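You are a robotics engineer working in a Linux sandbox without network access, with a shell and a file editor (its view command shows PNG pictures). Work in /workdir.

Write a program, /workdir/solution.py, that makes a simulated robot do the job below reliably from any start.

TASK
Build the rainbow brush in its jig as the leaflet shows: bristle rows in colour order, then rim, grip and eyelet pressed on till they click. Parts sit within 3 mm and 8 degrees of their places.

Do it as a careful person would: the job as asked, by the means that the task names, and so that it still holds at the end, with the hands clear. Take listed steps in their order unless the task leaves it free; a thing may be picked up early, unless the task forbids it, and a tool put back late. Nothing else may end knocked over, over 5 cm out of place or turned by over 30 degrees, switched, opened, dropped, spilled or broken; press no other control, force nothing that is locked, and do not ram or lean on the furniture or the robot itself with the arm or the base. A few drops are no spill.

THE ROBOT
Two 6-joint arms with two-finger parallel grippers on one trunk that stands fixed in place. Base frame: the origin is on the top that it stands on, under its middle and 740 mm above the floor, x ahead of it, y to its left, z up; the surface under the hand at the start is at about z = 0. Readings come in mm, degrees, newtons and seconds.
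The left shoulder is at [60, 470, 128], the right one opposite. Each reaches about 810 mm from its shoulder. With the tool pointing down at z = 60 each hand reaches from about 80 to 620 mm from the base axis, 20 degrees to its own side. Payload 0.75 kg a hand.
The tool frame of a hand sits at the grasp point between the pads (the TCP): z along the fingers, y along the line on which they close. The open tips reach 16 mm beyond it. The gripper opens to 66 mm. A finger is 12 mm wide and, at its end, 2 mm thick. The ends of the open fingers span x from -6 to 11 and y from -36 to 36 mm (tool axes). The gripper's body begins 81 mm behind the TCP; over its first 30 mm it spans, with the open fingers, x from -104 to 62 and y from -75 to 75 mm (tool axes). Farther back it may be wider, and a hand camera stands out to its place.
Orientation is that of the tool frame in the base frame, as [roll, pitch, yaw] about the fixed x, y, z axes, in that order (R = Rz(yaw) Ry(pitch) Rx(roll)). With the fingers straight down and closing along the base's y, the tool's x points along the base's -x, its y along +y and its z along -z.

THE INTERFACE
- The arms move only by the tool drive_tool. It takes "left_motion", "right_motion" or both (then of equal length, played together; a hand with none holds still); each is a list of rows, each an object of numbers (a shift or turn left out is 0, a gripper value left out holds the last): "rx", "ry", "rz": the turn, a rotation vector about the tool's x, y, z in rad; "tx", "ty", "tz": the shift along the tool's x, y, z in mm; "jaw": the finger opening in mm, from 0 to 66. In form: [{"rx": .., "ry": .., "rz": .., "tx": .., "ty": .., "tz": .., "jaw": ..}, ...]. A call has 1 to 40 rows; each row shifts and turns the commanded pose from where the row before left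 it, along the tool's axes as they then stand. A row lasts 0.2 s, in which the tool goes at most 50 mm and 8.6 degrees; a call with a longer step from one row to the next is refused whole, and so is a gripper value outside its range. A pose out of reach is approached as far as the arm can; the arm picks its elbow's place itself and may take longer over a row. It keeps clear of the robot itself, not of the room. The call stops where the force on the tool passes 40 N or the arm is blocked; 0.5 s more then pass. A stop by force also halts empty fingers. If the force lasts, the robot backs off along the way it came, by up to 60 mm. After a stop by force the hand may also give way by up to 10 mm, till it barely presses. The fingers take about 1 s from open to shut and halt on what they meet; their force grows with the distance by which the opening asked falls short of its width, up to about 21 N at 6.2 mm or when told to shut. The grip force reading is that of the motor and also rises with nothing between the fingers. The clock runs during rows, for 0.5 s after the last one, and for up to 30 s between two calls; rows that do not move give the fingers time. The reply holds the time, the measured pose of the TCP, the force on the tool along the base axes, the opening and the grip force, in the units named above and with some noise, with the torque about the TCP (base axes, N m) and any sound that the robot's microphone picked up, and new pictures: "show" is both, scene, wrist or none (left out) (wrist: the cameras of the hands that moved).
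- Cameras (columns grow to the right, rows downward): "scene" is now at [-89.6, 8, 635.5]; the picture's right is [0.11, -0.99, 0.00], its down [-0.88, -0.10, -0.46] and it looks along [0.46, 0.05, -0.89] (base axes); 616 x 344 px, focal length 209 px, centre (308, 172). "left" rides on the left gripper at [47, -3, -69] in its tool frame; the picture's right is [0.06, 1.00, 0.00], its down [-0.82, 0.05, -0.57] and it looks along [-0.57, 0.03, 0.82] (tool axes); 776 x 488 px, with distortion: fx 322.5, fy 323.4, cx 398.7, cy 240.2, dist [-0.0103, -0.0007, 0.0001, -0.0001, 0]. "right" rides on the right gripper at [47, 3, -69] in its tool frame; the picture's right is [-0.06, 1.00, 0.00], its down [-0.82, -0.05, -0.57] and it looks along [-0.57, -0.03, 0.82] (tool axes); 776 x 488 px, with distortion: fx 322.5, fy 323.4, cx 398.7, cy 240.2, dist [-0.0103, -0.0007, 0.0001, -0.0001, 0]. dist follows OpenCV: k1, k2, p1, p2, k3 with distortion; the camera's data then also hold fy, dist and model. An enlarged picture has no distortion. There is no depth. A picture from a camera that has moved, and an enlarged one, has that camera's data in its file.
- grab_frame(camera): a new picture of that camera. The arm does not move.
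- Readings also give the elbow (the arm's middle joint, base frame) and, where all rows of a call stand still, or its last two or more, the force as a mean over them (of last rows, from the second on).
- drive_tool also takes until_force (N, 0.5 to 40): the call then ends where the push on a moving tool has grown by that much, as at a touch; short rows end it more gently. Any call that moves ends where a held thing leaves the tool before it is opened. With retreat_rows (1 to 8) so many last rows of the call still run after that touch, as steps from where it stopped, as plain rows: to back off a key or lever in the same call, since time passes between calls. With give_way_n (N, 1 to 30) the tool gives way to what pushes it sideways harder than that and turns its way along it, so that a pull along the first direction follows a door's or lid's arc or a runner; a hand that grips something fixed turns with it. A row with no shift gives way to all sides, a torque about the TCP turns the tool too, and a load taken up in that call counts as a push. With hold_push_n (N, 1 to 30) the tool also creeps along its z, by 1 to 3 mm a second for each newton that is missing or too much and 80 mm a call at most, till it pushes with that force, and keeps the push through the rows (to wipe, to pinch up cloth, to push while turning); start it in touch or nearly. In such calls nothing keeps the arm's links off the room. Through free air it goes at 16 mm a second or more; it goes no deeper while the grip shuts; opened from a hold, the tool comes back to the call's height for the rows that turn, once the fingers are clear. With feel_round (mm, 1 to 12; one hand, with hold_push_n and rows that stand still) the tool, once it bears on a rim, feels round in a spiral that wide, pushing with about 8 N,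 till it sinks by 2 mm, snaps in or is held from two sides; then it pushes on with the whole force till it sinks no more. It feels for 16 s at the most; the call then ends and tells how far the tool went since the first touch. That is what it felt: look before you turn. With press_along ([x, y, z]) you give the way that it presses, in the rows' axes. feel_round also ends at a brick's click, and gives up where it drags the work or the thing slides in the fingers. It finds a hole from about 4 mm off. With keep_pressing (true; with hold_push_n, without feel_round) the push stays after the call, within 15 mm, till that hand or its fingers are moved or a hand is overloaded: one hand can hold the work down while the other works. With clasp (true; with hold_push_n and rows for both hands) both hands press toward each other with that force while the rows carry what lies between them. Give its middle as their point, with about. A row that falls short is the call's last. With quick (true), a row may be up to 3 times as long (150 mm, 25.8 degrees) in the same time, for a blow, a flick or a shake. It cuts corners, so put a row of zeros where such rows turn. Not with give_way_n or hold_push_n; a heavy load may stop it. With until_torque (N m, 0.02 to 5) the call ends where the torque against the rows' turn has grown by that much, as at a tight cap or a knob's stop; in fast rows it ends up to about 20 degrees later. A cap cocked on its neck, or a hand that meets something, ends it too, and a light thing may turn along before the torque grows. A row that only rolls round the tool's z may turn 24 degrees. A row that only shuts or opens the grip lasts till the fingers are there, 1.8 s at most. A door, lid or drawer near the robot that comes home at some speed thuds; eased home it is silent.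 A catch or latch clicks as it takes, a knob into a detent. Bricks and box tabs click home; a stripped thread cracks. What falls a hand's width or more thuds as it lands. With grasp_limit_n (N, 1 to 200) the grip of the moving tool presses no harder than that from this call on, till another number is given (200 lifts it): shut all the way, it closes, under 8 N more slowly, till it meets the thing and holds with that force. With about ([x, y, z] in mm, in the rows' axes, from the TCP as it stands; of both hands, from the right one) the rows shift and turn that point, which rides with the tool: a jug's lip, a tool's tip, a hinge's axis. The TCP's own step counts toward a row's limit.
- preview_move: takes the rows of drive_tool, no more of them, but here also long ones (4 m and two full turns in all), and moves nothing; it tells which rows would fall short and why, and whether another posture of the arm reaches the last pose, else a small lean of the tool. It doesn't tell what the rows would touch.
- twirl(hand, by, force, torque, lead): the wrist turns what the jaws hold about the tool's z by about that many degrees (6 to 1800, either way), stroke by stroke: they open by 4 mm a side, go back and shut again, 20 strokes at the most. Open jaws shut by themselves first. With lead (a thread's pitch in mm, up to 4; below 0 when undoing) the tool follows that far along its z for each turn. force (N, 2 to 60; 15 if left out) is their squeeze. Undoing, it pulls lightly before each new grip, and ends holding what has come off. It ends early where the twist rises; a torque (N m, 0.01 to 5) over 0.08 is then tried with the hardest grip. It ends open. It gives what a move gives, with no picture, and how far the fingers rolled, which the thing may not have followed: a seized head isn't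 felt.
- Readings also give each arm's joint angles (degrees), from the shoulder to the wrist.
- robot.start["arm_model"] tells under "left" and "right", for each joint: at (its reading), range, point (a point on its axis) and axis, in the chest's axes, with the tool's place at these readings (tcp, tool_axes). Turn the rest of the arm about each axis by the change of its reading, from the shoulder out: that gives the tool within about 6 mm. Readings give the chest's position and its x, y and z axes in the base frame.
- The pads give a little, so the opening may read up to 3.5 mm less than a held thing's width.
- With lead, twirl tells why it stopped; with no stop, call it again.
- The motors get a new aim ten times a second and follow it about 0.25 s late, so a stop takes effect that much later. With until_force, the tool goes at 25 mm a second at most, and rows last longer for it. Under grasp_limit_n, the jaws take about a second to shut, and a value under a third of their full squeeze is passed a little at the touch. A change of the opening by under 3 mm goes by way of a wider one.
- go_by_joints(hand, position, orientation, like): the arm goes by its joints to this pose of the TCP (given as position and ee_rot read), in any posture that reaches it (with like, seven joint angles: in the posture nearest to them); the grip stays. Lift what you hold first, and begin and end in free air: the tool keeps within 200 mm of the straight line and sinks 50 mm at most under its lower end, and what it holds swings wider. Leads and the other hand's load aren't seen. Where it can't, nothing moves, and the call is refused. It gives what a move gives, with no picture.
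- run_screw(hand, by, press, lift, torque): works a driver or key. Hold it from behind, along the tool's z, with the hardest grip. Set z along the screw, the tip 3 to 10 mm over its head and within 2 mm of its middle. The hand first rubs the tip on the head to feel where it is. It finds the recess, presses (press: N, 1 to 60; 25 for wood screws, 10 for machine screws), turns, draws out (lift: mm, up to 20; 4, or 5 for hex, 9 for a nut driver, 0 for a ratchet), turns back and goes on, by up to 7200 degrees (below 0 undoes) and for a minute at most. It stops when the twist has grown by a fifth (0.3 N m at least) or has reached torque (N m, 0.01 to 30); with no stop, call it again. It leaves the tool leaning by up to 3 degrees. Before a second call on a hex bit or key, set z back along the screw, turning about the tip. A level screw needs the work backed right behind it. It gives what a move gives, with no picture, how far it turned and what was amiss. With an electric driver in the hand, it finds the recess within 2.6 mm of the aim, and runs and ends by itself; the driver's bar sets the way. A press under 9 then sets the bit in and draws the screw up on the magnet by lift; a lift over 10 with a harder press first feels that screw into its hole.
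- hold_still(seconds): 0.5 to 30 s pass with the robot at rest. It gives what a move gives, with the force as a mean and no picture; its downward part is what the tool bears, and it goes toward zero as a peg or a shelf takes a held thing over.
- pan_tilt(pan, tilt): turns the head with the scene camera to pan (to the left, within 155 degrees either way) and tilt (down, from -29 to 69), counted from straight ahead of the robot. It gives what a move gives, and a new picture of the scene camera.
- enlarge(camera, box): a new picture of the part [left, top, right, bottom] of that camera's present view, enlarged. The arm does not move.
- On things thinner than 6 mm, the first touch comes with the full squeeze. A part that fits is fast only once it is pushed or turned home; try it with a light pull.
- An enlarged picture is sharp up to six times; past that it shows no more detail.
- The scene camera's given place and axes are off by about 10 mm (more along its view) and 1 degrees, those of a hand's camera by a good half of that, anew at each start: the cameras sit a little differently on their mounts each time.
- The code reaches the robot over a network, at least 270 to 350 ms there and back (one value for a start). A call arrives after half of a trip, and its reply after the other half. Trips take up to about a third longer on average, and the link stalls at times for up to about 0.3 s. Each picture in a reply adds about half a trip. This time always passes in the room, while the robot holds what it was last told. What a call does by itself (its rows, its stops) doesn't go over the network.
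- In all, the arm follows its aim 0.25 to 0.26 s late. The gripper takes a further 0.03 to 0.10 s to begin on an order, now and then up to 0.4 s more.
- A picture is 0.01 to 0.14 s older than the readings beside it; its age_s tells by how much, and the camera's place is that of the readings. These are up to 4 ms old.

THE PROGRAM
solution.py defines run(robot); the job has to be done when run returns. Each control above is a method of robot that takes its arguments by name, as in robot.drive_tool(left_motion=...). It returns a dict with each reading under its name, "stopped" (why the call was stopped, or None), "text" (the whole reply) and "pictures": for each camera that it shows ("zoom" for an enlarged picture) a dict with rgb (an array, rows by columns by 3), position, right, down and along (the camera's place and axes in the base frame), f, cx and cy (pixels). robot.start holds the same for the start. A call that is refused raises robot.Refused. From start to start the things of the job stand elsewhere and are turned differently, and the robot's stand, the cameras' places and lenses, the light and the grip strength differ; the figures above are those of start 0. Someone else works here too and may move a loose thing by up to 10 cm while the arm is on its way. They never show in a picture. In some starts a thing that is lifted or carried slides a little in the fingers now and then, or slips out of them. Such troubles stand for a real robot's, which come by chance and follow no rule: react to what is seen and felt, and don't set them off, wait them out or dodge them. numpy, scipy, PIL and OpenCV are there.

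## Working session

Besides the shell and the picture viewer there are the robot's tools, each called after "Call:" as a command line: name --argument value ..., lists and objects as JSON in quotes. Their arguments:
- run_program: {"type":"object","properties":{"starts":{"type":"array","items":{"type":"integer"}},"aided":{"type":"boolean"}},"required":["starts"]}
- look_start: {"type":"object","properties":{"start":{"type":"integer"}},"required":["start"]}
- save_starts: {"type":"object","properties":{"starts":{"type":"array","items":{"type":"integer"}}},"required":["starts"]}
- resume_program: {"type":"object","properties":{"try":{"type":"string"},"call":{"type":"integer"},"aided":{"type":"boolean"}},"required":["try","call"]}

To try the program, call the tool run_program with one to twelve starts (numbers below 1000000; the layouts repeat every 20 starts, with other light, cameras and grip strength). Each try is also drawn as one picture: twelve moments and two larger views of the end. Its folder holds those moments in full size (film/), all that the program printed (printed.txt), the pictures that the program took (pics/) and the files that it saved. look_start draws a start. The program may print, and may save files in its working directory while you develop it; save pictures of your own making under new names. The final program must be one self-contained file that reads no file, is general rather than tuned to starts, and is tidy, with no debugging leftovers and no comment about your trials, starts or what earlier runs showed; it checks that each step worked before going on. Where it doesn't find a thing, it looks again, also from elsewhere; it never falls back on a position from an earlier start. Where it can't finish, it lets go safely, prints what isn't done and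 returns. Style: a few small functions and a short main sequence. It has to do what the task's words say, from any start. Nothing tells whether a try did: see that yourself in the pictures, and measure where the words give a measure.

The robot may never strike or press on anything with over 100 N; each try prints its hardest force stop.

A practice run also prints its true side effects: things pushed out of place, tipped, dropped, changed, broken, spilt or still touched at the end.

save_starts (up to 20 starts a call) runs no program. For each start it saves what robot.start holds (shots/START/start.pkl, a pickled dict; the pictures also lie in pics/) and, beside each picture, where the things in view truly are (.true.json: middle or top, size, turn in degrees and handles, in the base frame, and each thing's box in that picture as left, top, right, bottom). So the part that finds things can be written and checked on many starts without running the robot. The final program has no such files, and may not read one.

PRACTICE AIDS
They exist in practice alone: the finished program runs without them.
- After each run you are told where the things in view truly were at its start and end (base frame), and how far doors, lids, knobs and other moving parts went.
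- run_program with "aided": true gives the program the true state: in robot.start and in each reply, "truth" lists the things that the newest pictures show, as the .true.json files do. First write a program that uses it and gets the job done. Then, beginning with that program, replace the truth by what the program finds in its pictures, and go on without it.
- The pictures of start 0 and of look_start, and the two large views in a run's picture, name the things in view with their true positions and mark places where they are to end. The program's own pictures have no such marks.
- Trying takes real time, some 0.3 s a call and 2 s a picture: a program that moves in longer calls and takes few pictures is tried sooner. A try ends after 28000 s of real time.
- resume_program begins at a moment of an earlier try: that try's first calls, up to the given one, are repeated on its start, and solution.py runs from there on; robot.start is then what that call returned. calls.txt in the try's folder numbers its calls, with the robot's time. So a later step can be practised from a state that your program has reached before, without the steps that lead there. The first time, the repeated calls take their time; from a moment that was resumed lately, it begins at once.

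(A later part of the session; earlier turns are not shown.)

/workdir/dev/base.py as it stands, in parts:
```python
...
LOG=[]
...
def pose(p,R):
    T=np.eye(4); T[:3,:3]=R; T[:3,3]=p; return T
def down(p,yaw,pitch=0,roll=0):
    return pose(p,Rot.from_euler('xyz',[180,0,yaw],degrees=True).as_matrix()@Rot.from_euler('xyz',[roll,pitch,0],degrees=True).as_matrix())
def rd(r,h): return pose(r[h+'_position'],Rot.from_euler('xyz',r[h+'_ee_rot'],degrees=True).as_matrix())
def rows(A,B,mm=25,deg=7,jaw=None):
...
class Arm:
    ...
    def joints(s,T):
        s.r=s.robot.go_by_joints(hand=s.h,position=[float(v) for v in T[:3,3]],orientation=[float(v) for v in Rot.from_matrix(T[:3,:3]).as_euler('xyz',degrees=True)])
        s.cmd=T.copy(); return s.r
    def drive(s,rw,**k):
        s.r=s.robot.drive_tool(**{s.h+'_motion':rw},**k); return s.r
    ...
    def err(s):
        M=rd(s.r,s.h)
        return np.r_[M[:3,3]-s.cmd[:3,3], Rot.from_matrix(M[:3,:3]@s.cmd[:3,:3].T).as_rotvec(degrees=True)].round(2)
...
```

View /workdir/v/a.png

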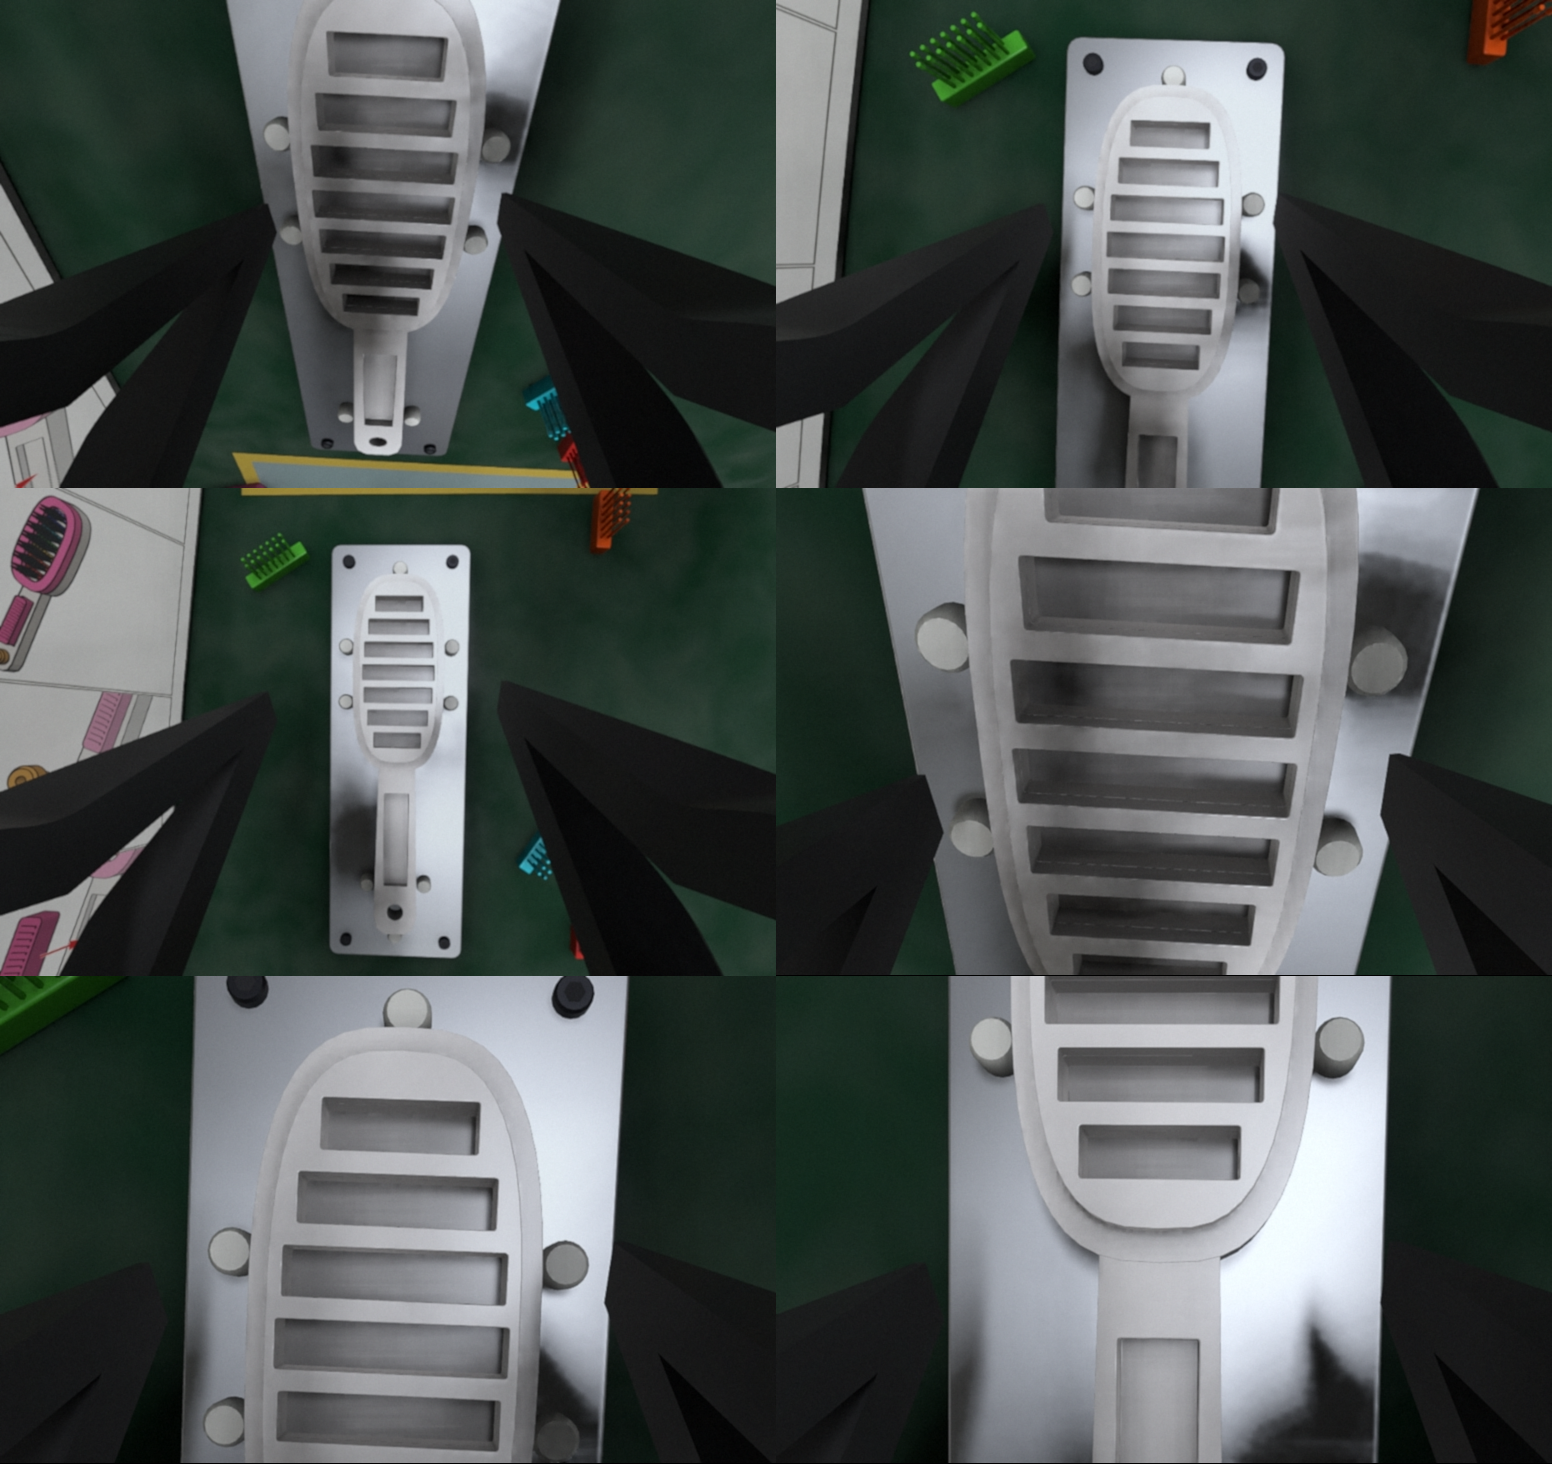

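```bash
cd /workdir; cat > dev/kin.py <<'EOF'
import numpy as np
from scipy.spatial.transform import Rotation as Rot
SH={'left':np.array([60,470,128.]),'right':np.array([60,-470,128.])}
SG={'left':np.array([-1,1,1,-1,1,-1.]),'right':np.ones(6)}
def Ry(a): c,s=np.cos(a),np.sin(a); return np.array([[c,0,s],[0,1,0],[-s,0,c]])
def Rz(a): c,s=np.cos(a),np.sin(a); return np.array([[c,-s,0],[s,c,0],[0,0,1]])
def fk(h,q,full=False):
    q=np.radians(q)
    R0=Rz(q[0]); R1=R0@Ry(q[1]); e=SH[h]+R1@[60,0,300]; R2=R1@Ry(q[2]); w=e+R2@[0,0,300]
    R3=R2@Rz(q[3]); R4=R3@Ry(q[4]); R5=R4@Rz(q[5])
    T=np.eye(4); T[:3,:3]=R5; T[:3,3]=w+R5@[0,0,200]
    if full: return T,[(SH[h],R0[:,2]),(SH[h],R1[:,1]),(e,R2[:,1]),(w,R3[:,2]),(w,R4[:,1]),(w,R5[:,2])]
    return T
def ik(h,T):
    w=T[:3,3]-200*T[:3,2]-SH[h]
    q0=np.arctan2(w[1],w[0]); r=np.hypot(w[0],w[1]); d=np.linalg.norm(w); L=np.hypot(60,300); a0=np.arctan2(60,300)
    c=(d*d-L*L-300**2)/(2*L*300)
    if abs(c)>1: return np.full(6,np.nan)
    b=np.arccos(c)
    q1=np.arctan2(r,w[2])-np.arctan2(300*np.sin(b),L+300*np.cos(b))-a0; q2=b+a0
    M=(Rz(q0)@Ry(q1+q2)).T@T[:3,:3]
    return np.degrees([q0,q1,q2,np.arctan2(M[1,2],M[0,2]),np.arccos(M[2,2]),np.arctan2(M[2,1],-M[2,0])])
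def jac(h,q):
    T,ax=fk(h,q,True)
    return np.array([np.r_[np.cross(a,T[:3,3]-p),a] for p,a in ax]).T
def qread(r,h): return np.array(r[h+'_joint angles'])[[0,1,3,4,5,6]]*SG[h]
EOF
cat > dev/an1.py <<'EOF'
import sys; sys.path.insert(0,'dev')
from base import *; from kin import *
np.set_printoptions(suppress=True,linewidth=200,precision=2)
L=pickle.load(open('runs/005_start0/log.pkl','rb'))
for h in ('left','right'):
    r=L[0][2]; print(qread(r,h), ik(h,rd(r,h)), fk(h,qread(r,h))[:3,3], r[h+'_position'])
cmd=None
for n,k,r in L[:60]:
    if n=='go_by_joints': cmd=pose(k['position'],Rot.from_euler('xyz',k['orientation'],degrees=True).as_matrix())
    elif n=='drive_tool':
        for w in k['right_motion']:
            cmd=cmd@pose([w.get(a,0) for a in ('tx','ty','tz')],Rot.from_rotvec([w.get(a,0) for a in ('rx','ry','rz')]).as_matrix())
    elif n!='hold_still': continue
    qm=ik('right',rd(r,'right')); qc=ik('right',cmd)
    J=jac('right',qm); J[:3]/=1000
    tau=J.T@np.r_[r['right_force'],r['right_wrist_torque']]
    print(cmd[:3,3], 'qm',qm,'e',qm-qc,'tau',tau)
EOF
python3 dev/an1.py
```

```text
[-49.   -2.   81.8  -0.1 101.3 -48.8] [-49.07  -2.09  81.88  -0.   101.27 -48.87] [283.4  212.49 283.07] [283.1, 212.7, 283.2]
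[ 63.8  37.9  35.3   0.2 108.1  63.3] [ 63.82  37.9   35.25   0.09 108.24  63.34] [286.47  -8.26 214.63] [286.5, -8.7, 214.9]
[ 370. -130.  120.] qm [ 47.89  23.49  80.75   0.02  77.53 -42.01] e [ 0.24  1.7   0.17  0.02 -0.1   0.35] tau [ 0.18  0.01 -1.78  0.09 -1.32  0.05]
[ 370. -130.   80.] qm [ 47.89  24.3   85.09   0.03  71.17 -42.12] e [ 0.25  0.37 -0.02  0.03  0.21  0.24] tau [ 0.11 -0.86 -0.72  0.04 -0.1   0.03]
[ 370. -130.   80.] qm [ 47.84  24.34  85.27   0.11  71.02 -42.19] e [0.2  0.42 0.16 0.11 0.06 0.17] tau [-0.05 -0.69 -0.69  0.02 -0.16  0.06]
[ 371. -130.   80.] qm [ 47.88  24.39  85.35   0.04  70.96 -42.13] e [ 0.32  0.34  0.44  0.04 -0.08  0.31] tau [ 0.17 -0.7  -0.26  0.09  0.16  0.04]
[ 372. -130.   80.] qm [ 47.81  24.51  85.3    0.04  71.03 -42.3 ] e [ 0.35  0.33  0.59  0.04 -0.08  0.24] tau [-0.06 -0.13  0.44 -0.02  0.35  0.04]
[ 373. -130.   80.] qm [ 47.72  24.66  85.26   0.05  71.07 -42.39] e [ 0.35  0.36  0.76  0.05 -0.13  0.24] tau [ 0.16 -0.31  0.66  0.11  0.58  0.04]
[ 374. -130.   80.] qm [ 47.58  24.96  85.16   0.06  71.15 -42.54] e [ 0.3   0.53  0.86  0.06 -0.12  0.19] tau [0.21 0.31 1.84 0.12 1.2  0.05]
[ 375. -130.   80.] qm [ 47.41  25.    85.12   0.05  71.15 -42.7 ] e [ 0.22  0.44  1.03  0.05 -0.2   0.11] tau [-0.16  0.52  2.   -0.07  1.2   0.02]
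[ 376. -130.   80.] qm [ 47.38  25.08  84.93   0.06  71.41 -42.63] e [ 0.28  0.4   1.04  0.06 -0.03  0.27] tau [0.32 0.51 2.03 0.16 1.29 0.03]
[ 377. -130.   80.] qm [ 47.29  25.15  84.93   0.05  71.19 -42.72] e [ 0.29  0.34  1.25  0.05 -0.32  0.27] tau [0.28 0.34 1.93 0.17 1.23 0.07]
[ 378. -130.   80.] qm [ 47.18  25.22  84.65   0.05  71.4  -42.83] e [ 0.27  0.29  1.18  0.05 -0.19  0.26] tau [-0.13  0.68  2.06 -0.03  1.2   0.05]
[ 377. -130.   80.] qm [ 47.18  25.25  84.61   0.05  71.42 -42.83] e [ 0.18  0.44  0.93  0.05 -0.09  0.17] tau [0.21 0.24 0.95 0.12 0.62 0.04]
[ 376. -130.   80.] qm [ 47.17  25.26  84.59   0.05  71.42 -42.84] e [ 0.08  0.58  0.7   0.05 -0.01  0.07] tau [ 0.2  -0.15  0.46  0.09  0.46  0.03]
[ 375. -130.   80.] qm [ 47.14  25.27  84.59   0.12  71.34 -42.89] e [-0.04  0.72  0.49  0.12 -0.01 -0.08] tau [-0.25 -0.1  -0.2  -0.13 -0.05  0.01]
[ 374. -130.   80.] qm [ 47.17  25.26  84.62   0.05  71.24 -42.84] e [-0.1   0.83  0.33  0.05 -0.03 -0.11] tau [ 0.02 -0.33 -0.6  -0.03 -0.24 -0.02]
[ 373. -130.   80.] qm [ 47.18  25.31  84.58   0.05  71.24 -42.83] e [-0.19  1.01  0.07  0.05  0.05 -0.2 ] tau [ 0.03 -0.25 -1.03  0.01 -0.59 -0.02]
[ 372. -130.   80.] qm [ 47.19  25.28  84.77   0.05  71.22 -42.82] e [-0.27  1.11  0.06  0.05  0.1  -0.28] tau [-0.14 -0.6  -1.63 -0.13 -0.88 -0.04]
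[ 371. -130.   80.] qm [ 47.2   25.27  84.86   0.05  71.14 -42.81] e [-0.35  1.21 -0.05  0.05  0.11 -0.36] tau [-0.67 -0.3  -1.21 -0.34 -0.72 -0.05]
[ 370. -130.   80.] qm [ 47.32  25.25  85.06   0.06  71.11 -42.7 ] e [-0.33  1.32 -0.06  0.06  0.15 -0.34] tau [-0.41 -0.17 -1.17 -0.24 -0.75 -0.06]
[ 370. -129.   80.] qm [ 47.37  25.23  85.09   0.06  71.09 -42.64] e [-0.36  1.16  0.2   0.06  0.05 -0.37] tau [ 0.31 -0.49 -1.46  0.06 -0.84 -0.07]
[ 370. -128.   80.] qm [ 47.47  25.21  85.1    0.06  71.1  -42.55] e [-0.34  1.01  0.43  0.06 -0.02 -0.36] tau [-0.23  0.42  0.29 -0.17 -0.01 -0.06]
[ 370. -127.   80.] qm [ 47.55  25.22  85.09   0.07  71.11 -42.46] e [-0.34  0.88  0.64  0.07 -0.11 -0.35] tau [-0.25  0.22  0.52 -0.2   0.25 -0.08]
[ 370. -126.   80.] qm [ 47.66  25.23  85.07   0.07  71.11 -42.36] e [-0.32  0.75  0.85  0.07 -0.19 -0.33] tau [-0.42  0.61  1.43 -0.24  0.73 -0.04]
[ 370. -125.   80.] qm [ 47.76  25.21  85.11   0.07  71.1  -42.25] e [-0.29  0.59  1.11  0.07 -0.29 -0.31] tau [ 0.25 -0.06  1.09  0.02  0.79 -0.06]
[ 370. -124.   80.] qm [ 47.78  25.23  84.97   0.07  71.21 -42.24] e [-0.36  0.47  1.2   0.07 -0.26 -0.38] tau [-0.11  0.3   1.71 -0.09  1.12 -0.05]
[ 370. -123.   80.] qm [ 47.91  25.26  84.6    0.07  71.41 -42.11] e [-0.32  0.37  1.06  0.07 -0.16 -0.33] tau [-0.47  1.09  2.34 -0.24  1.21 -0.06]
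[ 370. -122.   80.] qm [ 47.98  25.4   84.47   0.    71.48 -41.91] e [-0.32  0.36  1.15  0.   -0.17 -0.21] tau [-0.22  0.36  1.89 -0.15  1.22 -0.05]
[ 370. -123.   80.] qm [ 48.07  25.49  84.4    0.08  71.53 -41.95] e [-0.16  0.59  0.86  0.08 -0.04 -0.17] tau [-0.02  0.48  0.82 -0.09  0.39 -0.06]
[ 370. -124.   80.] qm [ 48.07  25.49  84.37   0.08  71.55 -41.94] e [-0.07  0.74  0.6   0.08  0.07 -0.08] tau [-0.08 -0.13  0.26 -0.03  0.28  0.01]
[ 370. -125.   80.] qm [ 48.08  25.44  84.48   0.07  71.35 -41.94] e [ 0.02  0.82  0.49  0.07 -0.04  0.  ] tau [ 0.19 -0.07 -0.25  0.07 -0.1  -0.02]
[ 370. -126.   80.] qm [ 48.08  25.46  84.44   0.07  71.37 -41.94] e [0.1  0.98 0.22 0.07 0.07 0.08] tau [ 0.37 -0.38 -0.8   0.18 -0.37  0.06]
[ 370. -127.   80.] qm [ 48.07  25.51  84.39   0.07  71.38 -41.95] e [ 0.17  1.17 -0.06  0.07  0.16  0.16] tau [-0.14 -0.27 -1.14  0.01 -0.67  0.04]
[ 370. -128.   80.] qm [ 48.07  25.47  84.84   0.08  71.11 -41.95] e [ 0.26  1.26  0.17  0.08 -0.02  0.24] tau [ 0.05 -0.37 -1.5   0.06 -0.88  0.06]
[ 370. -129.   80.] qm [ 48.02  25.42  85.06   0.09  71.07 -42.  ] e [0.3  1.35 0.17 0.09 0.03 0.28] tau [-0.18 -0.51 -1.77 -0.05 -1.06  0.05]
[ 370. -130.   80.] qm [ 47.87  25.39  85.13   0.08  71.03 -42.15] e [0.22 1.46 0.02 0.08 0.07 0.21] tau [-0.25 -0.41 -1.81 -0.02 -1.14  0.08]
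[ 370. -130.   81.] qm [ 47.89  25.42  85.08   0.01  71.13 -42.11] e [0.24 1.56 0.07 0.01 0.01 0.25] tau [ 0.03 -0.25 -1.64  0.03 -1.11  0.04]
[ 370. -130.   82.] qm [ 47.85  25.4   85.12   0.09  71.18 -42.17] e [ 0.21  1.6   0.2   0.09 -0.11  0.19] tau [ 0.14 -0.11 -1.55  0.11 -1.15  0.06]
[ 370. -130.   83.] qm [ 47.87  25.42  85.1    0.1   71.31 -42.15] e [ 0.22  1.68  0.29  0.1  -0.14  0.21] tau [-0.31 -0.07 -1.63 -0.08 -1.25  0.05]
[ 370. -130.   84.] qm [ 47.87  25.36  85.19   0.03  71.5  -42.12] e [ 0.23  1.68  0.48  0.03 -0.11  0.24] tau [ 0.08  0.35 -0.43  0.06 -0.53  0.06]
[ 370. -130.   85.] qm [ 47.82  25.34  85.19   0.11  71.59 -42.19] e [ 0.18  1.72  0.58  0.11 -0.18  0.16] tau [ 0.6   0.69 -0.89  0.27 -1.01  0.03]
[ 370. -130.   86.] qm [ 47.82  25.3   85.14   0.12  71.82 -42.2 ] e [ 0.17  1.74  0.63  0.12 -0.11  0.16] tau [ 0.32  0.83  0.2   0.11 -0.28 -0.02]
[ 370. -130.   87.] qm [ 47.84  25.26  85.14   0.05  71.93 -42.15] e [ 0.2   1.76  0.74  0.05 -0.17  0.2 ] tau [-0.11  0.92 -0.07  0.02 -0.51  0.06]
[ 370. -130.   88.] qm [ 47.79  25.24  85.2    0.13  72.1  -42.32] e [ 0.15  1.81  0.9   0.13 -0.16  0.04] tau [ 0.1   0.83  0.43  0.09 -0.12  0.03]
[ 370. -130.   87.] qm [ 47.78  25.23  85.14   0.13  72.18 -42.33] e [0.14 1.73 0.73 0.13 0.08 0.03] tau [ 0.52  0.77  0.17  0.28 -0.22  0.07]
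[ 370. -130.   86.] qm [ 47.82  25.25  85.06   0.04  72.03 -42.27] e [0.18 1.69 0.55 0.04 0.09 0.09] tau [-0.01  0.67  0.03  0.03 -0.27  0.04]
[ 370. -130.   85.] qm [ 47.77  25.26  84.95   0.11  71.91 -42.25] e [0.13 1.64 0.34 0.11 0.14 0.11] tau [-0.28  0.15 -1.11 -0.08 -0.86  0.05]
[ 370. -130.   84.] qm [ 47.76  25.2   85.02   0.1   71.75 -42.25] e [0.12 1.52 0.31 0.1  0.14 0.1 ] tau [ 0.28  0.41 -0.29  0.16 -0.35  0.03]
[ 370. -130.   83.] qm [ 47.78  25.11  85.13   0.09  71.46 -42.23] e [0.14 1.37 0.31 0.09 0.01 0.12] tau [-0.14  0.22 -1.3  -0.06 -1.02  0.05]
[ 370. -130.   82.] qm [ 47.78  25.08  85.17   0.08  71.3  -42.24] e [0.13 1.28 0.26 0.08 0.02 0.12] tau [-0.05 -0.28 -1.35  0.03 -0.83  0.05]
[ 370. -130.   81.] qm [ 47.78  25.16  85.16   0.08  71.23 -42.23] e [0.14 1.3  0.15 0.08 0.11 0.12] tau [ 0.3  -0.04 -1.44  0.13 -0.99  0.03]
[ 370. -130.   80.] qm [ 47.77  25.16  85.19   0.08  71.21 -42.24] e [0.13 1.23 0.08 0.08 0.25 0.12] tau [ 0.43 -0.36 -1.31  0.27 -0.76  0.06]
[ 370. -140.   60.] qm [ 46.93  25.12  89.25   0.13  66.97 -43.02] e [0.14 1.13 0.15 0.13 0.06 0.19] tau [ 0.36 -0.24 -1.4   0.25 -0.86  0.11]
[ 370. -140.  110.] qm [ 46.88  22.54  85.24   0.09  74.91 -43.11] e [ 0.09  1.7   1.21  0.09 -0.22  0.1 ] tau [ 0.49  1.6   1.1   0.25 -0.    0.02]
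[ 370. -140.   70.] qm [ 54.09  40.7   65.15 -16.94 100.   -35.19] e [-0.12  0.45  0.92  0.34 -0.15 -0.07] tau [-1.02  0.46  1.89 -0.08  1.27 -0.05]
```

```bash
cd /workdir; cat > dev/vis.py <<'EOF'
import json,numpy as np,cv2
from scipy.spatial.transform import Rotation as Rot
def load(path):
    p=json.load(open(path[:-4]+'.json')); p['rgb']=cv2.imread(path)[...,::-1].copy(); return p
def campose(p):
    R=np.array([p['right'],p['down'],p['along']]).T
    T=np.eye(4); T[:3,:3]=Rot.from_matrix(R).as_matrix(); T[:3,3]=p['position']; return T
def xf(T,P): return np.asarray(P)@T[:3,:3].T+T[:3,3]
def proj(p,X):
    u=X[...,:2]/np.maximum(X[...,2:],1e-3)
    if 'dist' in p:
        r2=np.minimum((u*u).sum(-1,keepdims=True),4); u=u*(1+p['dist'][0]*r2+p['dist'][1]*r2*r2)
    return u*[p['f'],p.get('fy',p['f'])]+[p['cx']-.5,p['cy']-.5]
def rectify(p,T,xr,yr,z,s):
    xs=np.arange(xr[0],xr[1],1/s); ys=np.arange(yr[1],yr[0],-1/s)
    X,Y=np.meshgrid(xs,ys); uv=proj(p,xf(T,np.stack([X,Y,X*0+z],-1))).astype(np.float32)
    im=cv2.remap(p['rgb'],uv[...,0],uv[...,1],cv2.INTER_CUBIC)[...,::-1].copy()
    for x in range(int(np.ceil(xr[0]/10))*10,int(xr[1]),10):
        u=int((x-xr[0])*s); cv2.line(im,(u,0),(u,8),(0,255,255)); cv2.putText(im,str(x),(u-10,22),0,.35,(0,255,255))
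    for y in range(int(np.ceil(yr[0]/10))*10,int(yr[1]),10):
        v=int((yr[1]-y)*s); cv2.line(im,(0,v),(8,v),(0,255,255)); cv2.putText(im,str(y),(10,v+4),0,.35,(0,255,255))
    return im
def planar(x,y,yaw,z=0):
    T=np.eye(4); T[:3,:3]=Rot.from_euler('z',yaw,degrees=True).as_matrix(); T[:3,3]=x,y,z; return T
inv=np.linalg.inv
EOF
cat > dev/an2.py <<'EOF'
import sys; sys.path.insert(0,'dev')
from vis import *
p=load('runs/004_start12/pics/020_zoom.png'); print(p.keys())
T=inv(campose(p))@planar(220,-86,-90)
cv2.imwrite('v/a.png',rectify(p,T,(-150,150),(-60,60),22,5))
print(open('runs/005_start0/pics/065_zoom.json').read(), open('runs/005_start0/pics/064_right.json').read())
EOF
python3 dev/an2.py
```

```text
dict_keys(['position', 'right', 'down', 'along', 'f', 'cx', 'cy', 'age_s', 'rgb'])
{"position": [366.2, -187.0, 119.5], "right": [-0.9981, 0.0592, 0.0148], "down": [0.0572, 0.8258, 0.5611], "along": [0.021, 0.5609, -0.8276], "f": 640.4, "cx": 409.4, "cy": 359.9, "age_s": 0.029} {"position": [366.2, -186.9, 119.6], "right": [-0.9981, 0.0592, 0.0146], "down": [0.0572, 0.8257, 0.5612], "along": [0.0211, 0.561, -0.8275], "f": 322.5, "cx": 398.7, "cy": 240.2, "fy": 323.4, "dist": [-0.0103, -0.0007, 0.0001, -0.0001, 0], "model": "radial", "age_s": 0.02}
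```

View /workdir/v/a.png

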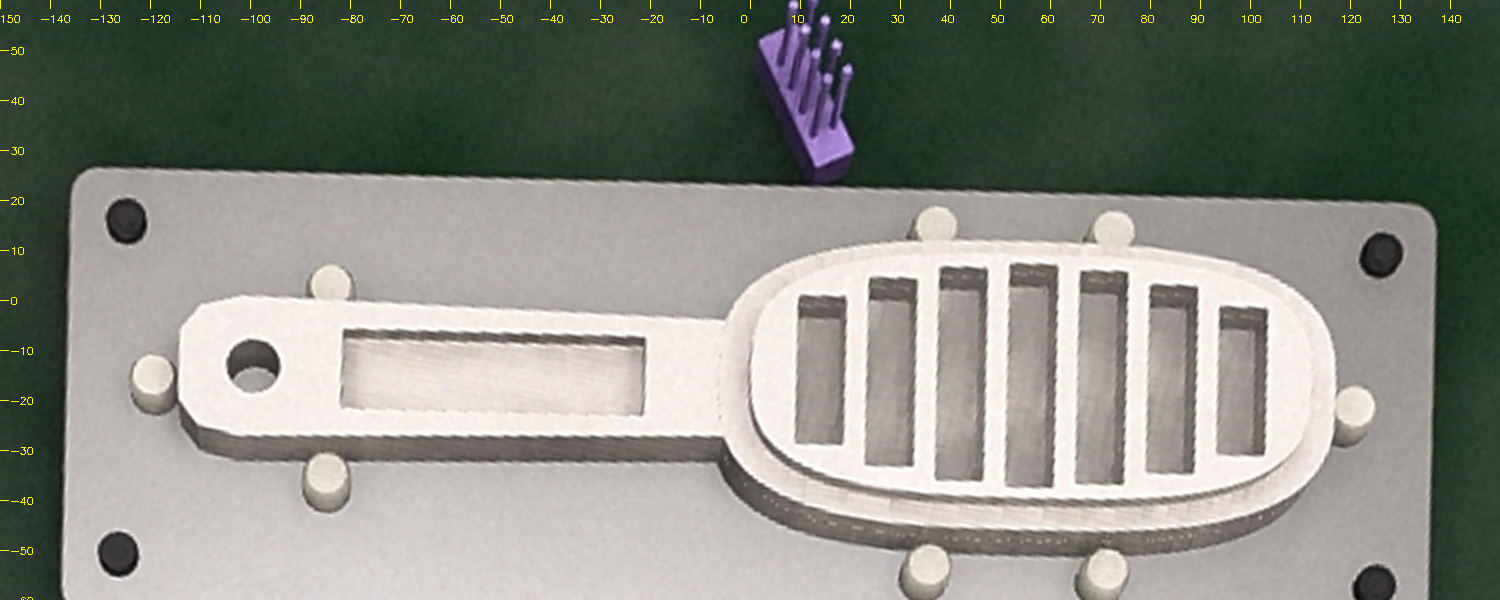

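```bash
cd /workdir; cat > dev/servo.py <<'EOF'
class Servo(Arm):
    BAND=np.array([.33,.7,.55,.3,.15,.3])
    def __init__(s,robot,h):
        Arm.__init__(s,robot,h); s.sag=np.array([0,1.05,.6,0,0,0.]); s.edge=np.array([s.sag-s.BAND,s.sag+s.BAND])
    def q(s): return ik(s.h,rd(s.r,s.h))
    def path(s,poses,jaw=None,**k):
        rw=[];A=s.cmd
        for B in poses:
            rw+=rows(A,B,45,8,jaw); A=B
        s.drive(rw,**k); s.cmd=A
    def step(s,T,tol=.03,relax=True,**k):
        q0=s.q(); q1=ik(s.h,T); dq=q1-q0; mid=s.edge.mean(0)
        e=np.where(dq>tol,s.edge[0],np.where(dq<-tol,s.edge[1],mid))
        P=[fk(s.h,q0-e),fk(s.h,q1-e)]+[fk(s.h,q1-e)]*2+([fk(s.h,q1-mid)] if relax else [])
        s.path(P,**k)
        q2=s.q()
        for j in range(6):
            if abs(dq[j])>tol:
                i=int(dq[j]<0); s.edge[i,j]+=.8*(q2[j]-q1[j])
        M=rd(s.r,s.h)
        print('step dq',dq.round(2),'miss',(M[:3,3]-T[:3,3]).round(1),(q2-q1).round(2),'edges',s.edge.round(2).ravel(),'F',s.r[s.h+'_force'])
    def goto(s,T,**k):
        q=ik(s.h,T); assert np.all(np.isfinite(q)) and q[4]<123 and abs(q[5])<172,q
        s.path([fk(s.h,q-s.edge.mean(0))],**k)
EOF
cat > dev/e2.py <<'EOF'
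def zoom(robot,h,u,v,k):
    w,hh=776/k/2,488/k/2
    u=min(max(u,w),776-w); v=min(max(v,hh),488-hh)
    return robot.enlarge(camera=h,box=[int(u-w),int(v-hh),int(u+w),int(v+hh)])
def look_at(P,yaw,pitch,dist,off=0):
    T=down([0,0,0],yaw,pitch)
    T[:3,3]=np.array(P)-T[:3,:3]@(np.array([47,0,-69])+dist*np.array([-.57,0,.82]))
    return T
def main(robot):
    TR={t['name']:t for t in robot.start['truth']}
    a=Servo(robot,'right')
    rng=np.random.default_rng(0)
    a.joints(down([370,-130,120],-90))
    T=down([370,-140,62],-90); a.goto(T)
    for i in range(3): a.step(T)
    for i in range(16):
        T2=T.copy(); T2[:3,3]+=rng.uniform(-3,3,3)
        a.step(T2); zoom(robot,'right',388,190,2)
        if i%4==0:
            a.r=robot.hold_still(seconds=3); print('  after hold',(rd(a.r,'right')[:3,3]-T2[:3,3]).round(1))
    print('VIEWS',len(LOG))
    for P,yaws in (([370,-141,24],(-90,-135,180,135,90,45)),([370,-10,20],(45,90,135,180,-135,-90))):
        for y in yaws:
            for pt,d in ((0,150),):
                T=look_at(P,y,pt,d)
                if not np.all(np.isfinite(ik('right',T))): print('skip'); continue
                a.goto(T); a.step(T); zoom(robot,'right',388,240,2)
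    for n in ('green bristle row','orange bristle row','hanging eyelet','brush rim'):
        print(n,len(LOG))
        T=a.cmd.copy(); T[2,3]=130; a.goto(T)
        c=TR[n]['centre']; y0=TR[n]['yaw']
        q0=np.degrees(np.arctan2(c[1]+470,c[0]-60))
        ys=[y0+k*45 for k in range(8)]; ys=[(y-q0-180+180)%360-180 for y in ys]; ys=sorted(y+q0+180 for y in ys if abs(y)<100)
        for i,y in enumerate(ys):
            T=look_at(c,y,0,200 if n=='brush rim' else 150)
            if i==0: T2=T.copy(); T2[2,3]=130; a.joints(T2)
            a.goto(T); a.step(T); zoom(robot,'right',388,240,1.8 if n=='brush rim' else 3 if 'row' in n else 4)
EOF
cat dev/base.py dev/kin.py dev/servo.py dev/e2.py > solution.py
```

```text
(no output)
```

Call:
run_program --starts '[0]' --aided true

```text
start 0: the program crashed; ended at 83 s after 56 calls; force stops 0; side effects: none; picture: runs/006_start0/film.png
truly, at the start (base frame, mm): red bristle row middle [241.0, 36.0, 14.0], turned 180.0 degrees; orange bristle row middle [238.0, -242.0, 14.0], turned 178.0 degrees; yellow bristle row middle [276.0, 296.0, 14.0], turned 49.0 degrees; green bristle row middle [453.0, -212.0, 14.0], turned -57.0 degrees; teal bristle row middle [271.0, -27.0, 14.0], turned 146.0 degrees; blue bristle row middle [484.0, -405.0, 14.0], turned 165.0 degrees; purple bristle row middle [336.0, 206.0, 14.0], turned -51.0 degrees; brush rim middle [134.0, -335.0, 5.0], turned 134.0 degrees; handle grip middle [493.0, 150.0, 6.0], turned -155.0 degrees; hanging eyelet middle [341.0, -295.0, 7.0], turned 63.0 degrees; brush body middle [370.0, -86.0, 16.0], turned -90.0 degrees; leaflet middle [616.0, -133.0, 133.0], turned -96.0 degrees; eyelet stand middle [335.0, -400.0, 5.0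], turned -90.0 degrees
truly, at the end (base frame, mm): red bristle row middle [241.0, 36.0, 14.0], turned 180.0 degrees; orange bristle row middle [238.0, -242.0, 14.0], turned 178.0 degrees; yellow bristle row middle [276.0, 296.0, 14.0], turned 49.0 degrees; green bristle row middle [453.0, -212.0, 14.0], turned -57.0 degrees; teal bristle row middle [271.0, -27.0, 14.0], turned 146.0 degrees; blue bristle row middle [484.0, -405.0, 14.0], turned 165.0 degrees; purple bristle row middle [336.0, 206.0, 14.0], turned -51.0 degrees; brush rim middle [134.0, -335.0, 5.0], turned 134.0 degrees; handle grip middle [493.0, 150.0, 6.0], turned -155.0 degrees; hanging eyelet middle [341.0, -295.0, 7.0], turned 63.0 degrees; brush body middle [370.0, -86.0, 16.0], turned -90.0 degrees; leaflet middle [616.0, -133.0, 133.0], turned -96.0 degrees; eyelet stand middle [335.0, -400.0, 5.0], turned -90.0 degrees
0.06  0.04 -0.36  0.23  1.85  0.87  0.16  0.15  0.48] F [-1.1, 0.7, 0.1]
  after hold [-0.9 -0.6 -1. ]
step dq [-0.03 -0.08  0.68 -0.24 -0.81  0.06] miss [-0.8  0.1 -0.6] [ 0.02  0.04  0.07  0.16  0.03 -0.04] edges [-0.3   0.36 -0.3  -0.06  0.04 -0.4   0.23  1.88  0.87  0.29  0.18  0.48] F [1.2, 1.6, -0.5]
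step dq [-0.27 -0.08 -0.09 -0.16  0.03 -0.21] miss [0.6 0.8 0.1] [ 0.14  0.   -0.01 -0.31 -0.27 -0.24] edges [-0.3   0.36 -0.3  -0.06 -0.17 -0.4   0.34  1.88  0.86  0.04  0.18  0.29] F [2.5, 3.4, 0.2]
step dq [-0.36  0.03 -0.32  0.31  0.57  0.02] miss [ 1.4 -0.4  0.9] [-0.18 -0.08 -0.05  0.07 -0.08 -0.01] edges [-0.3   0.36 -0.3  -0.   -0.24 -0.4   0.19  1.88  0.82  0.04  0.18  0.29] F [3.3, 2.7, 0.7]
VIEWS 42
step dq [-0.26 -0.69  0.44  0.    0.11 -0.46] miss [-2.6 -0.4 -0.4] [ 0.21 -0.17  0.35 -0.01  0.11  0.21] edges [-0.3   0.36 -0.01 -0.   -0.16 -0.4   0.35  1.74  0.82  0.04  0.18  0.46] F [-0.5, -0.5, 0.2]
step dq [ 0.29 -0.86  0.69  0.1  -0.24  0.65] miss [ 1.2  0.9 -0.3] [-0.08  0.1  -0.09  0.1  -0.32  0.08] edges [-0.36  0.36 -0.08  0.08 -0.16 -0.33  0.35  1.83  0.82  0.04 -0.08  0.46] F [3.2, 3.8, 1.6]
step dq [ 0.47  0.72 -0.61 -0.15 -0.1   0.63] miss [-2.1 -1.2 -0.8] [ 0.12  0.06  0.08 -0.01  0.5   0.22] edges [-0.27  0.41 -0.08  0.08 -0.16 -0.15  0.35  1.83  0.88  0.03  0.33  0.46] F [-0.8, -1.0, -0.9]
step dq [ 0.29  0.88 -0.99  0.04  0.5   0.57] miss [ 0.4 -0.1 -1.2] [-0.    0.05  0.16 -0.12 -0.3  -0.16] edges [-0.27  0.45 -0.08 -0.02 -0.4  -0.28  0.35  1.83  1.01  0.03  0.33  0.46] F [1.0, 1.8, -0.8]
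step dq [-0.18  0.64 -0.44  0.02  0.09  0.41] miss [ 1.5  0.3 -0.1] [-0.08  0.19 -0.31 -0.08  0.05 -0.06] edges [-0.27  0.6  -0.08 -0.02 -0.36 -0.33  0.29  1.83  0.76  0.03  0.33  0.46] F [2.6, 2.9, 0.6]
Traceback (most recent call last):
  File "solution.py", line 50, in run
    try: main(Rec(robot))
         ~~~~^^^^^^^^^^^^
  File "solution.py", line 128, in main
    a.goto(T); a.step(T); zoom(robot,'right',388,240,2)
    ~~~~~~^^^
  File "solution.py", line 100, in goto
    q=ik(s.h,T); assert np.all(np.isfinite(q)) and q[4]<123 and abs(q[5])<172,q
                        ^^^^^^^^^^^^^^^^^^^^^^^^^^^^^^^^^^^^^^^^^^^^^^^^^^^^^
AssertionError: [  46.56947419   29.87451389   75.64092244   -0.           74.48456367 -178.43052581]
```

```bash
cd /workdir; head -22 runs/006_start0/printed.txt | sed 's/ F .*//'; cat > dev/an3.py <<'EOF'
import sys; sys.path.insert(0,'dev')
from base import *; from kin import *
np.set_printoptions(suppress=True,linewidth=200,precision=2)
L=pickle.load(open('runs/006_start0/log.pkl','rb'))
D=[]
for n,k,r in L:
    if 'right_position' in r:
        q=qread(r,'right'); M=rd(r,'right'); F=fk('right',q)
        D.append(np.r_[q-ik('right',M),F[:3,3]-M[:3,3]])
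D=np.array(D); print(D.mean(0),D.std(0))
EOF
python3 dev/an3.py
```

```text
step dq [-0.3   0.35  0.77 -0.04 -0.34 -0.38] miss [ 1.2 -1.6 -0.3] [-0.19 -0.04  0.12 -0.15 -0.08 -0.03] edges [-0.33  0.32  0.15 -0.3  -0.15 -0.3   0.18  1.75  1.15  0.18  0.09  0.28]
step dq [ 0.19  0.04 -0.12  0.15  0.08  0.03] miss [0.1 1.7 0.5] [ 0.11  0.24 -0.49  0.08  0.32  0.08] edges [-0.25  0.51  0.15 -0.24  0.11 -0.3   0.18  1.75  0.76  0.18  0.09  0.28]
step dq [-0.11 -0.24  0.49 -0.08 -0.32 -0.08] miss [0.7 1.5 0.5] [ 0.07  0.15 -0.36 -0.    0.06  0.07] edges [-0.25  0.51 -0.14 -0.24  0.11 -0.3   0.23  1.87  0.76  0.17  0.13  0.33]
step dq [-0.26 -0.03  0.72  0.   -0.55 -0.26] miss [-1.4 -0.6 -2.2] [ 0.11  0.05  0.38 -0.07 -0.22  0.03] edges [-0.25  0.51  0.17 -0.24  0.11 -0.3   0.32  1.87  0.76  0.17 -0.04  0.36]
  after hold [-1.  -0.3 -1.8]
step dq [ 0.56 -0.39 -0.82  0.    1.22  0.66] miss [ 0.2 -1.8 -0.9] [-0.17 -0.05  0.27  0.01 -0.07 -0.18] edges [-0.39  0.51  0.17 -0.24  0.05 -0.44  0.32  1.83  0.97  0.17 -0.04  0.36]
step dq [-0.2   0.58 -0.67 -0.01 -0.05 -0.19] miss [ 1.6 -0.1  1.3] [-0.12 -0.05 -0.2  -0.08  0.04 -0.08] edges [-0.39  0.47  0.17 -0.24  0.05 -0.44  0.23  1.83  0.82  0.17 -0.01  0.29]
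step dq [-0.02  0.6  -0.03  0.08 -0.35 -0.05] miss [-0.8  0.4  0.3] [ 0.02 -0.03 -0.01  0.23  0.11 -0.08] edges [-0.39  0.45  0.17 -0.05  0.05 -0.44  0.23  1.83  0.81  0.17  0.07  0.23]
step dq [-0.38 -0.96  0.72 -0.23  0.17 -0.29] miss [ 1.3  0.9 -0.7] [-0.1   0.23 -0.23  0.15 -0.14 -0.16] edges [-0.39  0.45 -0.02 -0.05 -0.06 -0.44  0.15  2.01  0.81  0.29  0.07  0.11]
  after hold [ 0.9  0.6 -0.7]
step dq [ 0.87  0.04  0.02 -0.07  0.01  0.89] miss [0.6 0.2 0.6] [-0.01 -0.06 -0.01 -0.09 -0.14  0.13] edges [-0.39  0.4  -0.02 -0.05 -0.06 -0.34  0.15  2.01  0.81  0.22  0.07  0.11]
step dq [-0.29  0.04  0.68  0.09 -0.52 -0.42] miss [ 0.3  1.4 -0.2] [ 0.03  0.13 -0.19  0.15 -0.1  -0.03] edges [-0.39  0.51 -0.17  0.07 -0.06 -0.34  0.17  2.01  0.81  0.22 -0.01  0.09]
step dq [ 0.2  -0.35 -0.24 -0.15  0.73  0.26] miss [ 0.2 -0.1  1.4] [ 0.01 -0.14 -0.06 -0.08  0.13  0.14] edges [-0.38  0.51 -0.17  0.07  0.04 -0.23  0.17  1.9   0.76  0.16 -0.01  0.09]
step dq [-0.43  0.12 -0.34  0.08  0.29 -0.56] miss [-1.  -1.4 -0.5] [-0.   -0.13  0.32 -0.07  0.03  0.12] edges [-0.38  0.4  -0.17  0.01  0.07 -0.23  0.17  1.9   1.01  0.16 -0.01  0.19]
  after hold [-0.8 -1.1  0. ]
step dq [-0.05  0.85 -0.95  0.07  0.03 -0.18] miss [0.  0.1 0.9] [ 0.07 -0.05 -0.1  -0.15  0.16  0.23] edges [-0.38  0.36 -0.17 -0.11  0.19 -0.23  0.22  1.9   0.93  0.16 -0.01  0.37]
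step dq [-0.06 -0.16  1.09  0.15 -0.93 -0.22] miss [0.5 0.2 0.3] [ 0.    0.1  -0.23 -0.07  0.2   0.13] edges [-0.38  0.36 -0.35 -0.17  0.19 -0.23  0.23  1.98  0.93  0.16  0.15  0.47]
step dq [ 0.05 -0.05 -0.07  0.07  0.05 -0.08] miss [0.9 2.5 2.7] [ 0.18 -0.16 -0.3  -0.1  -0.17  0.02] edges [-0.24  0.36 -0.35 -0.25  0.06 -0.23  0.23  1.85  0.69  0.16  0.15  0.48]
step dq [ 0.14 -0.01 -0.2   0.1   0.84  0.3 ] miss [-0.9 -0.7 -1.1] [-0.08  0.    0.23  0.24 -0.02 -0.17] edges [-0.3   0.36 -0.35 -0.06  0.04 -0.36  0.23  1.85  0.87  0.16  0.15  0.48]
  after hold [-0.9 -0.6 -1. ]
step dq [-0.03 -0.08  0.68 -0.24 -0.81  0.06] miss [-0.8  0.1 -0.6] [ 0.02  0.04  0.07  0.16  0.03 -0.04] edges [-0.3   0.36 -0.3  -0.06  0.04 -0.4   0.23  1.88  0.87  0.29  0.18  0.48]
step dq [-0.27 -0.08 -0.09 -0.16  0.03 -0.21] miss [0.6 0.8 0.1] [ 0.14  0.   -0.01 -0.31 -0.27 -0.24] edges [-0.3   0.36 -0.3  -0.06 -0.17 -0.4   0.34  1.88  0.86  0.04  0.18  0.29]
[ 0.01  0.11 -0.09 -0.01  0.   -0.03  0.18  0.33 -0.46] [0.04 0.04 0.05 0.05 0.07 0.04 0.26 0.26 0.21]
```

```bash
cd /workdir; cat > dev/e2.py <<'EOF'
def zoom(robot,h,u,v,k):
    w,hh=776/k/2,488/k/2
    u=min(max(u,w),776-w); v=min(max(v,hh),488-hh)
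    return robot.enlarge(camera=h,box=[int(u-w),int(v-hh),int(u+w),int(v+hh)])
def look_at(P,yaw,pitch,dist,off=0):
    T=down([0,0,0],yaw,pitch)
    T[:3,3]=np.array(P)-T[:3,:3]@(np.array([47,0,-69])+dist*np.array([-.57,0,.82]))
    return T
def ok(h,T):
    q=ik(h,T); return np.all(np.isfinite(q)) and q[4]<123 and abs(q[5])<172
def main(robot):
    TR={t['name']:t for t in robot.start['truth']}
    a=Servo(robot,'right')
    a.joints(down([370,-130,120],-90))
    T=down([370,-140,70],-90); a.goto(T)
    q0=ik('right',a.cmd)
    for j in (0,1,2,4):
        for sg in (1,-1):
            B=a.BAND[j]
            q=ik('right',a.cmd); q[j]+=sg*(2*B if sg<0 else B)*.7; a.path([fk('right',q)])
            out=[]
            for i in range(16):
                q[j]+=sg*.07; a.path([fk('right',q)]); out.append((q[j],a.q()[j]-q[j]))
            print('joint',j,sg,np.array(out)[:,1].round(2))
        a.path([fk('right',q0)])
    for mm in (2,5,12):
      for i in range(6):
        U=T.copy(); U[:3,3]+=[4,-4,28]; a.path([U]); 
        a.drive(rows(U,T,mm)+[{'tx':0.}]*2); a.cmd=T.copy(); print('rep',mm,a.err(),(a.q()-ik('right',T)).round(2))
    print('VIEWS',len(LOG))
    for P,yaws in (([370,-141,24],(-90,-135,180,135,90)),([370,-10,20],(90,135,180,-135,-90))):
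        for y in yaws:
            for pt,d in ((0,150),):
                T=look_at(P,y,pt,d)
                if not ok('right',T): print('skip'); continue
                a.goto(T); a.step(T); zoom(robot,'right',388,240,2)
    for n in ('green bristle row','orange bristle row','hanging eyelet','brush rim'):
        print(n,len(LOG))
        T=a.cmd.copy(); T[2,3]=130; a.goto(T)
        c=TR[n]['centre']; y0=TR[n]['yaw']
        q0=np.degrees(np.arctan2(c[1]+470,c[0]-60))
        ys=[y0+k*45 for k in range(8)]; ys=[(y-q0-180+180)%360-180 for y in ys]; ys=sorted(y+q0+180 for y in ys if abs(y)<100)
        for i,y in enumerate(ys):
            T=look_at(c,y,0,200 if n=='brush rim' else 150)
            if not ok('right',T): print('skip'); continue
            if i==0: T2=T.copy(); T2[2,3]=130; a.joints(T2)
            a.goto(T); a.step(T); zoom(robot,'right',388,240,1.8 if n=='brush rim' else 3 if 'row' in n else 4)
EOF
cat dev/base.py dev/kin.py dev/servo.py dev/e2.py | sed "s/print('step dq'/if 0: print('step dq'/" > solution.py
```

```text
(no output)
```

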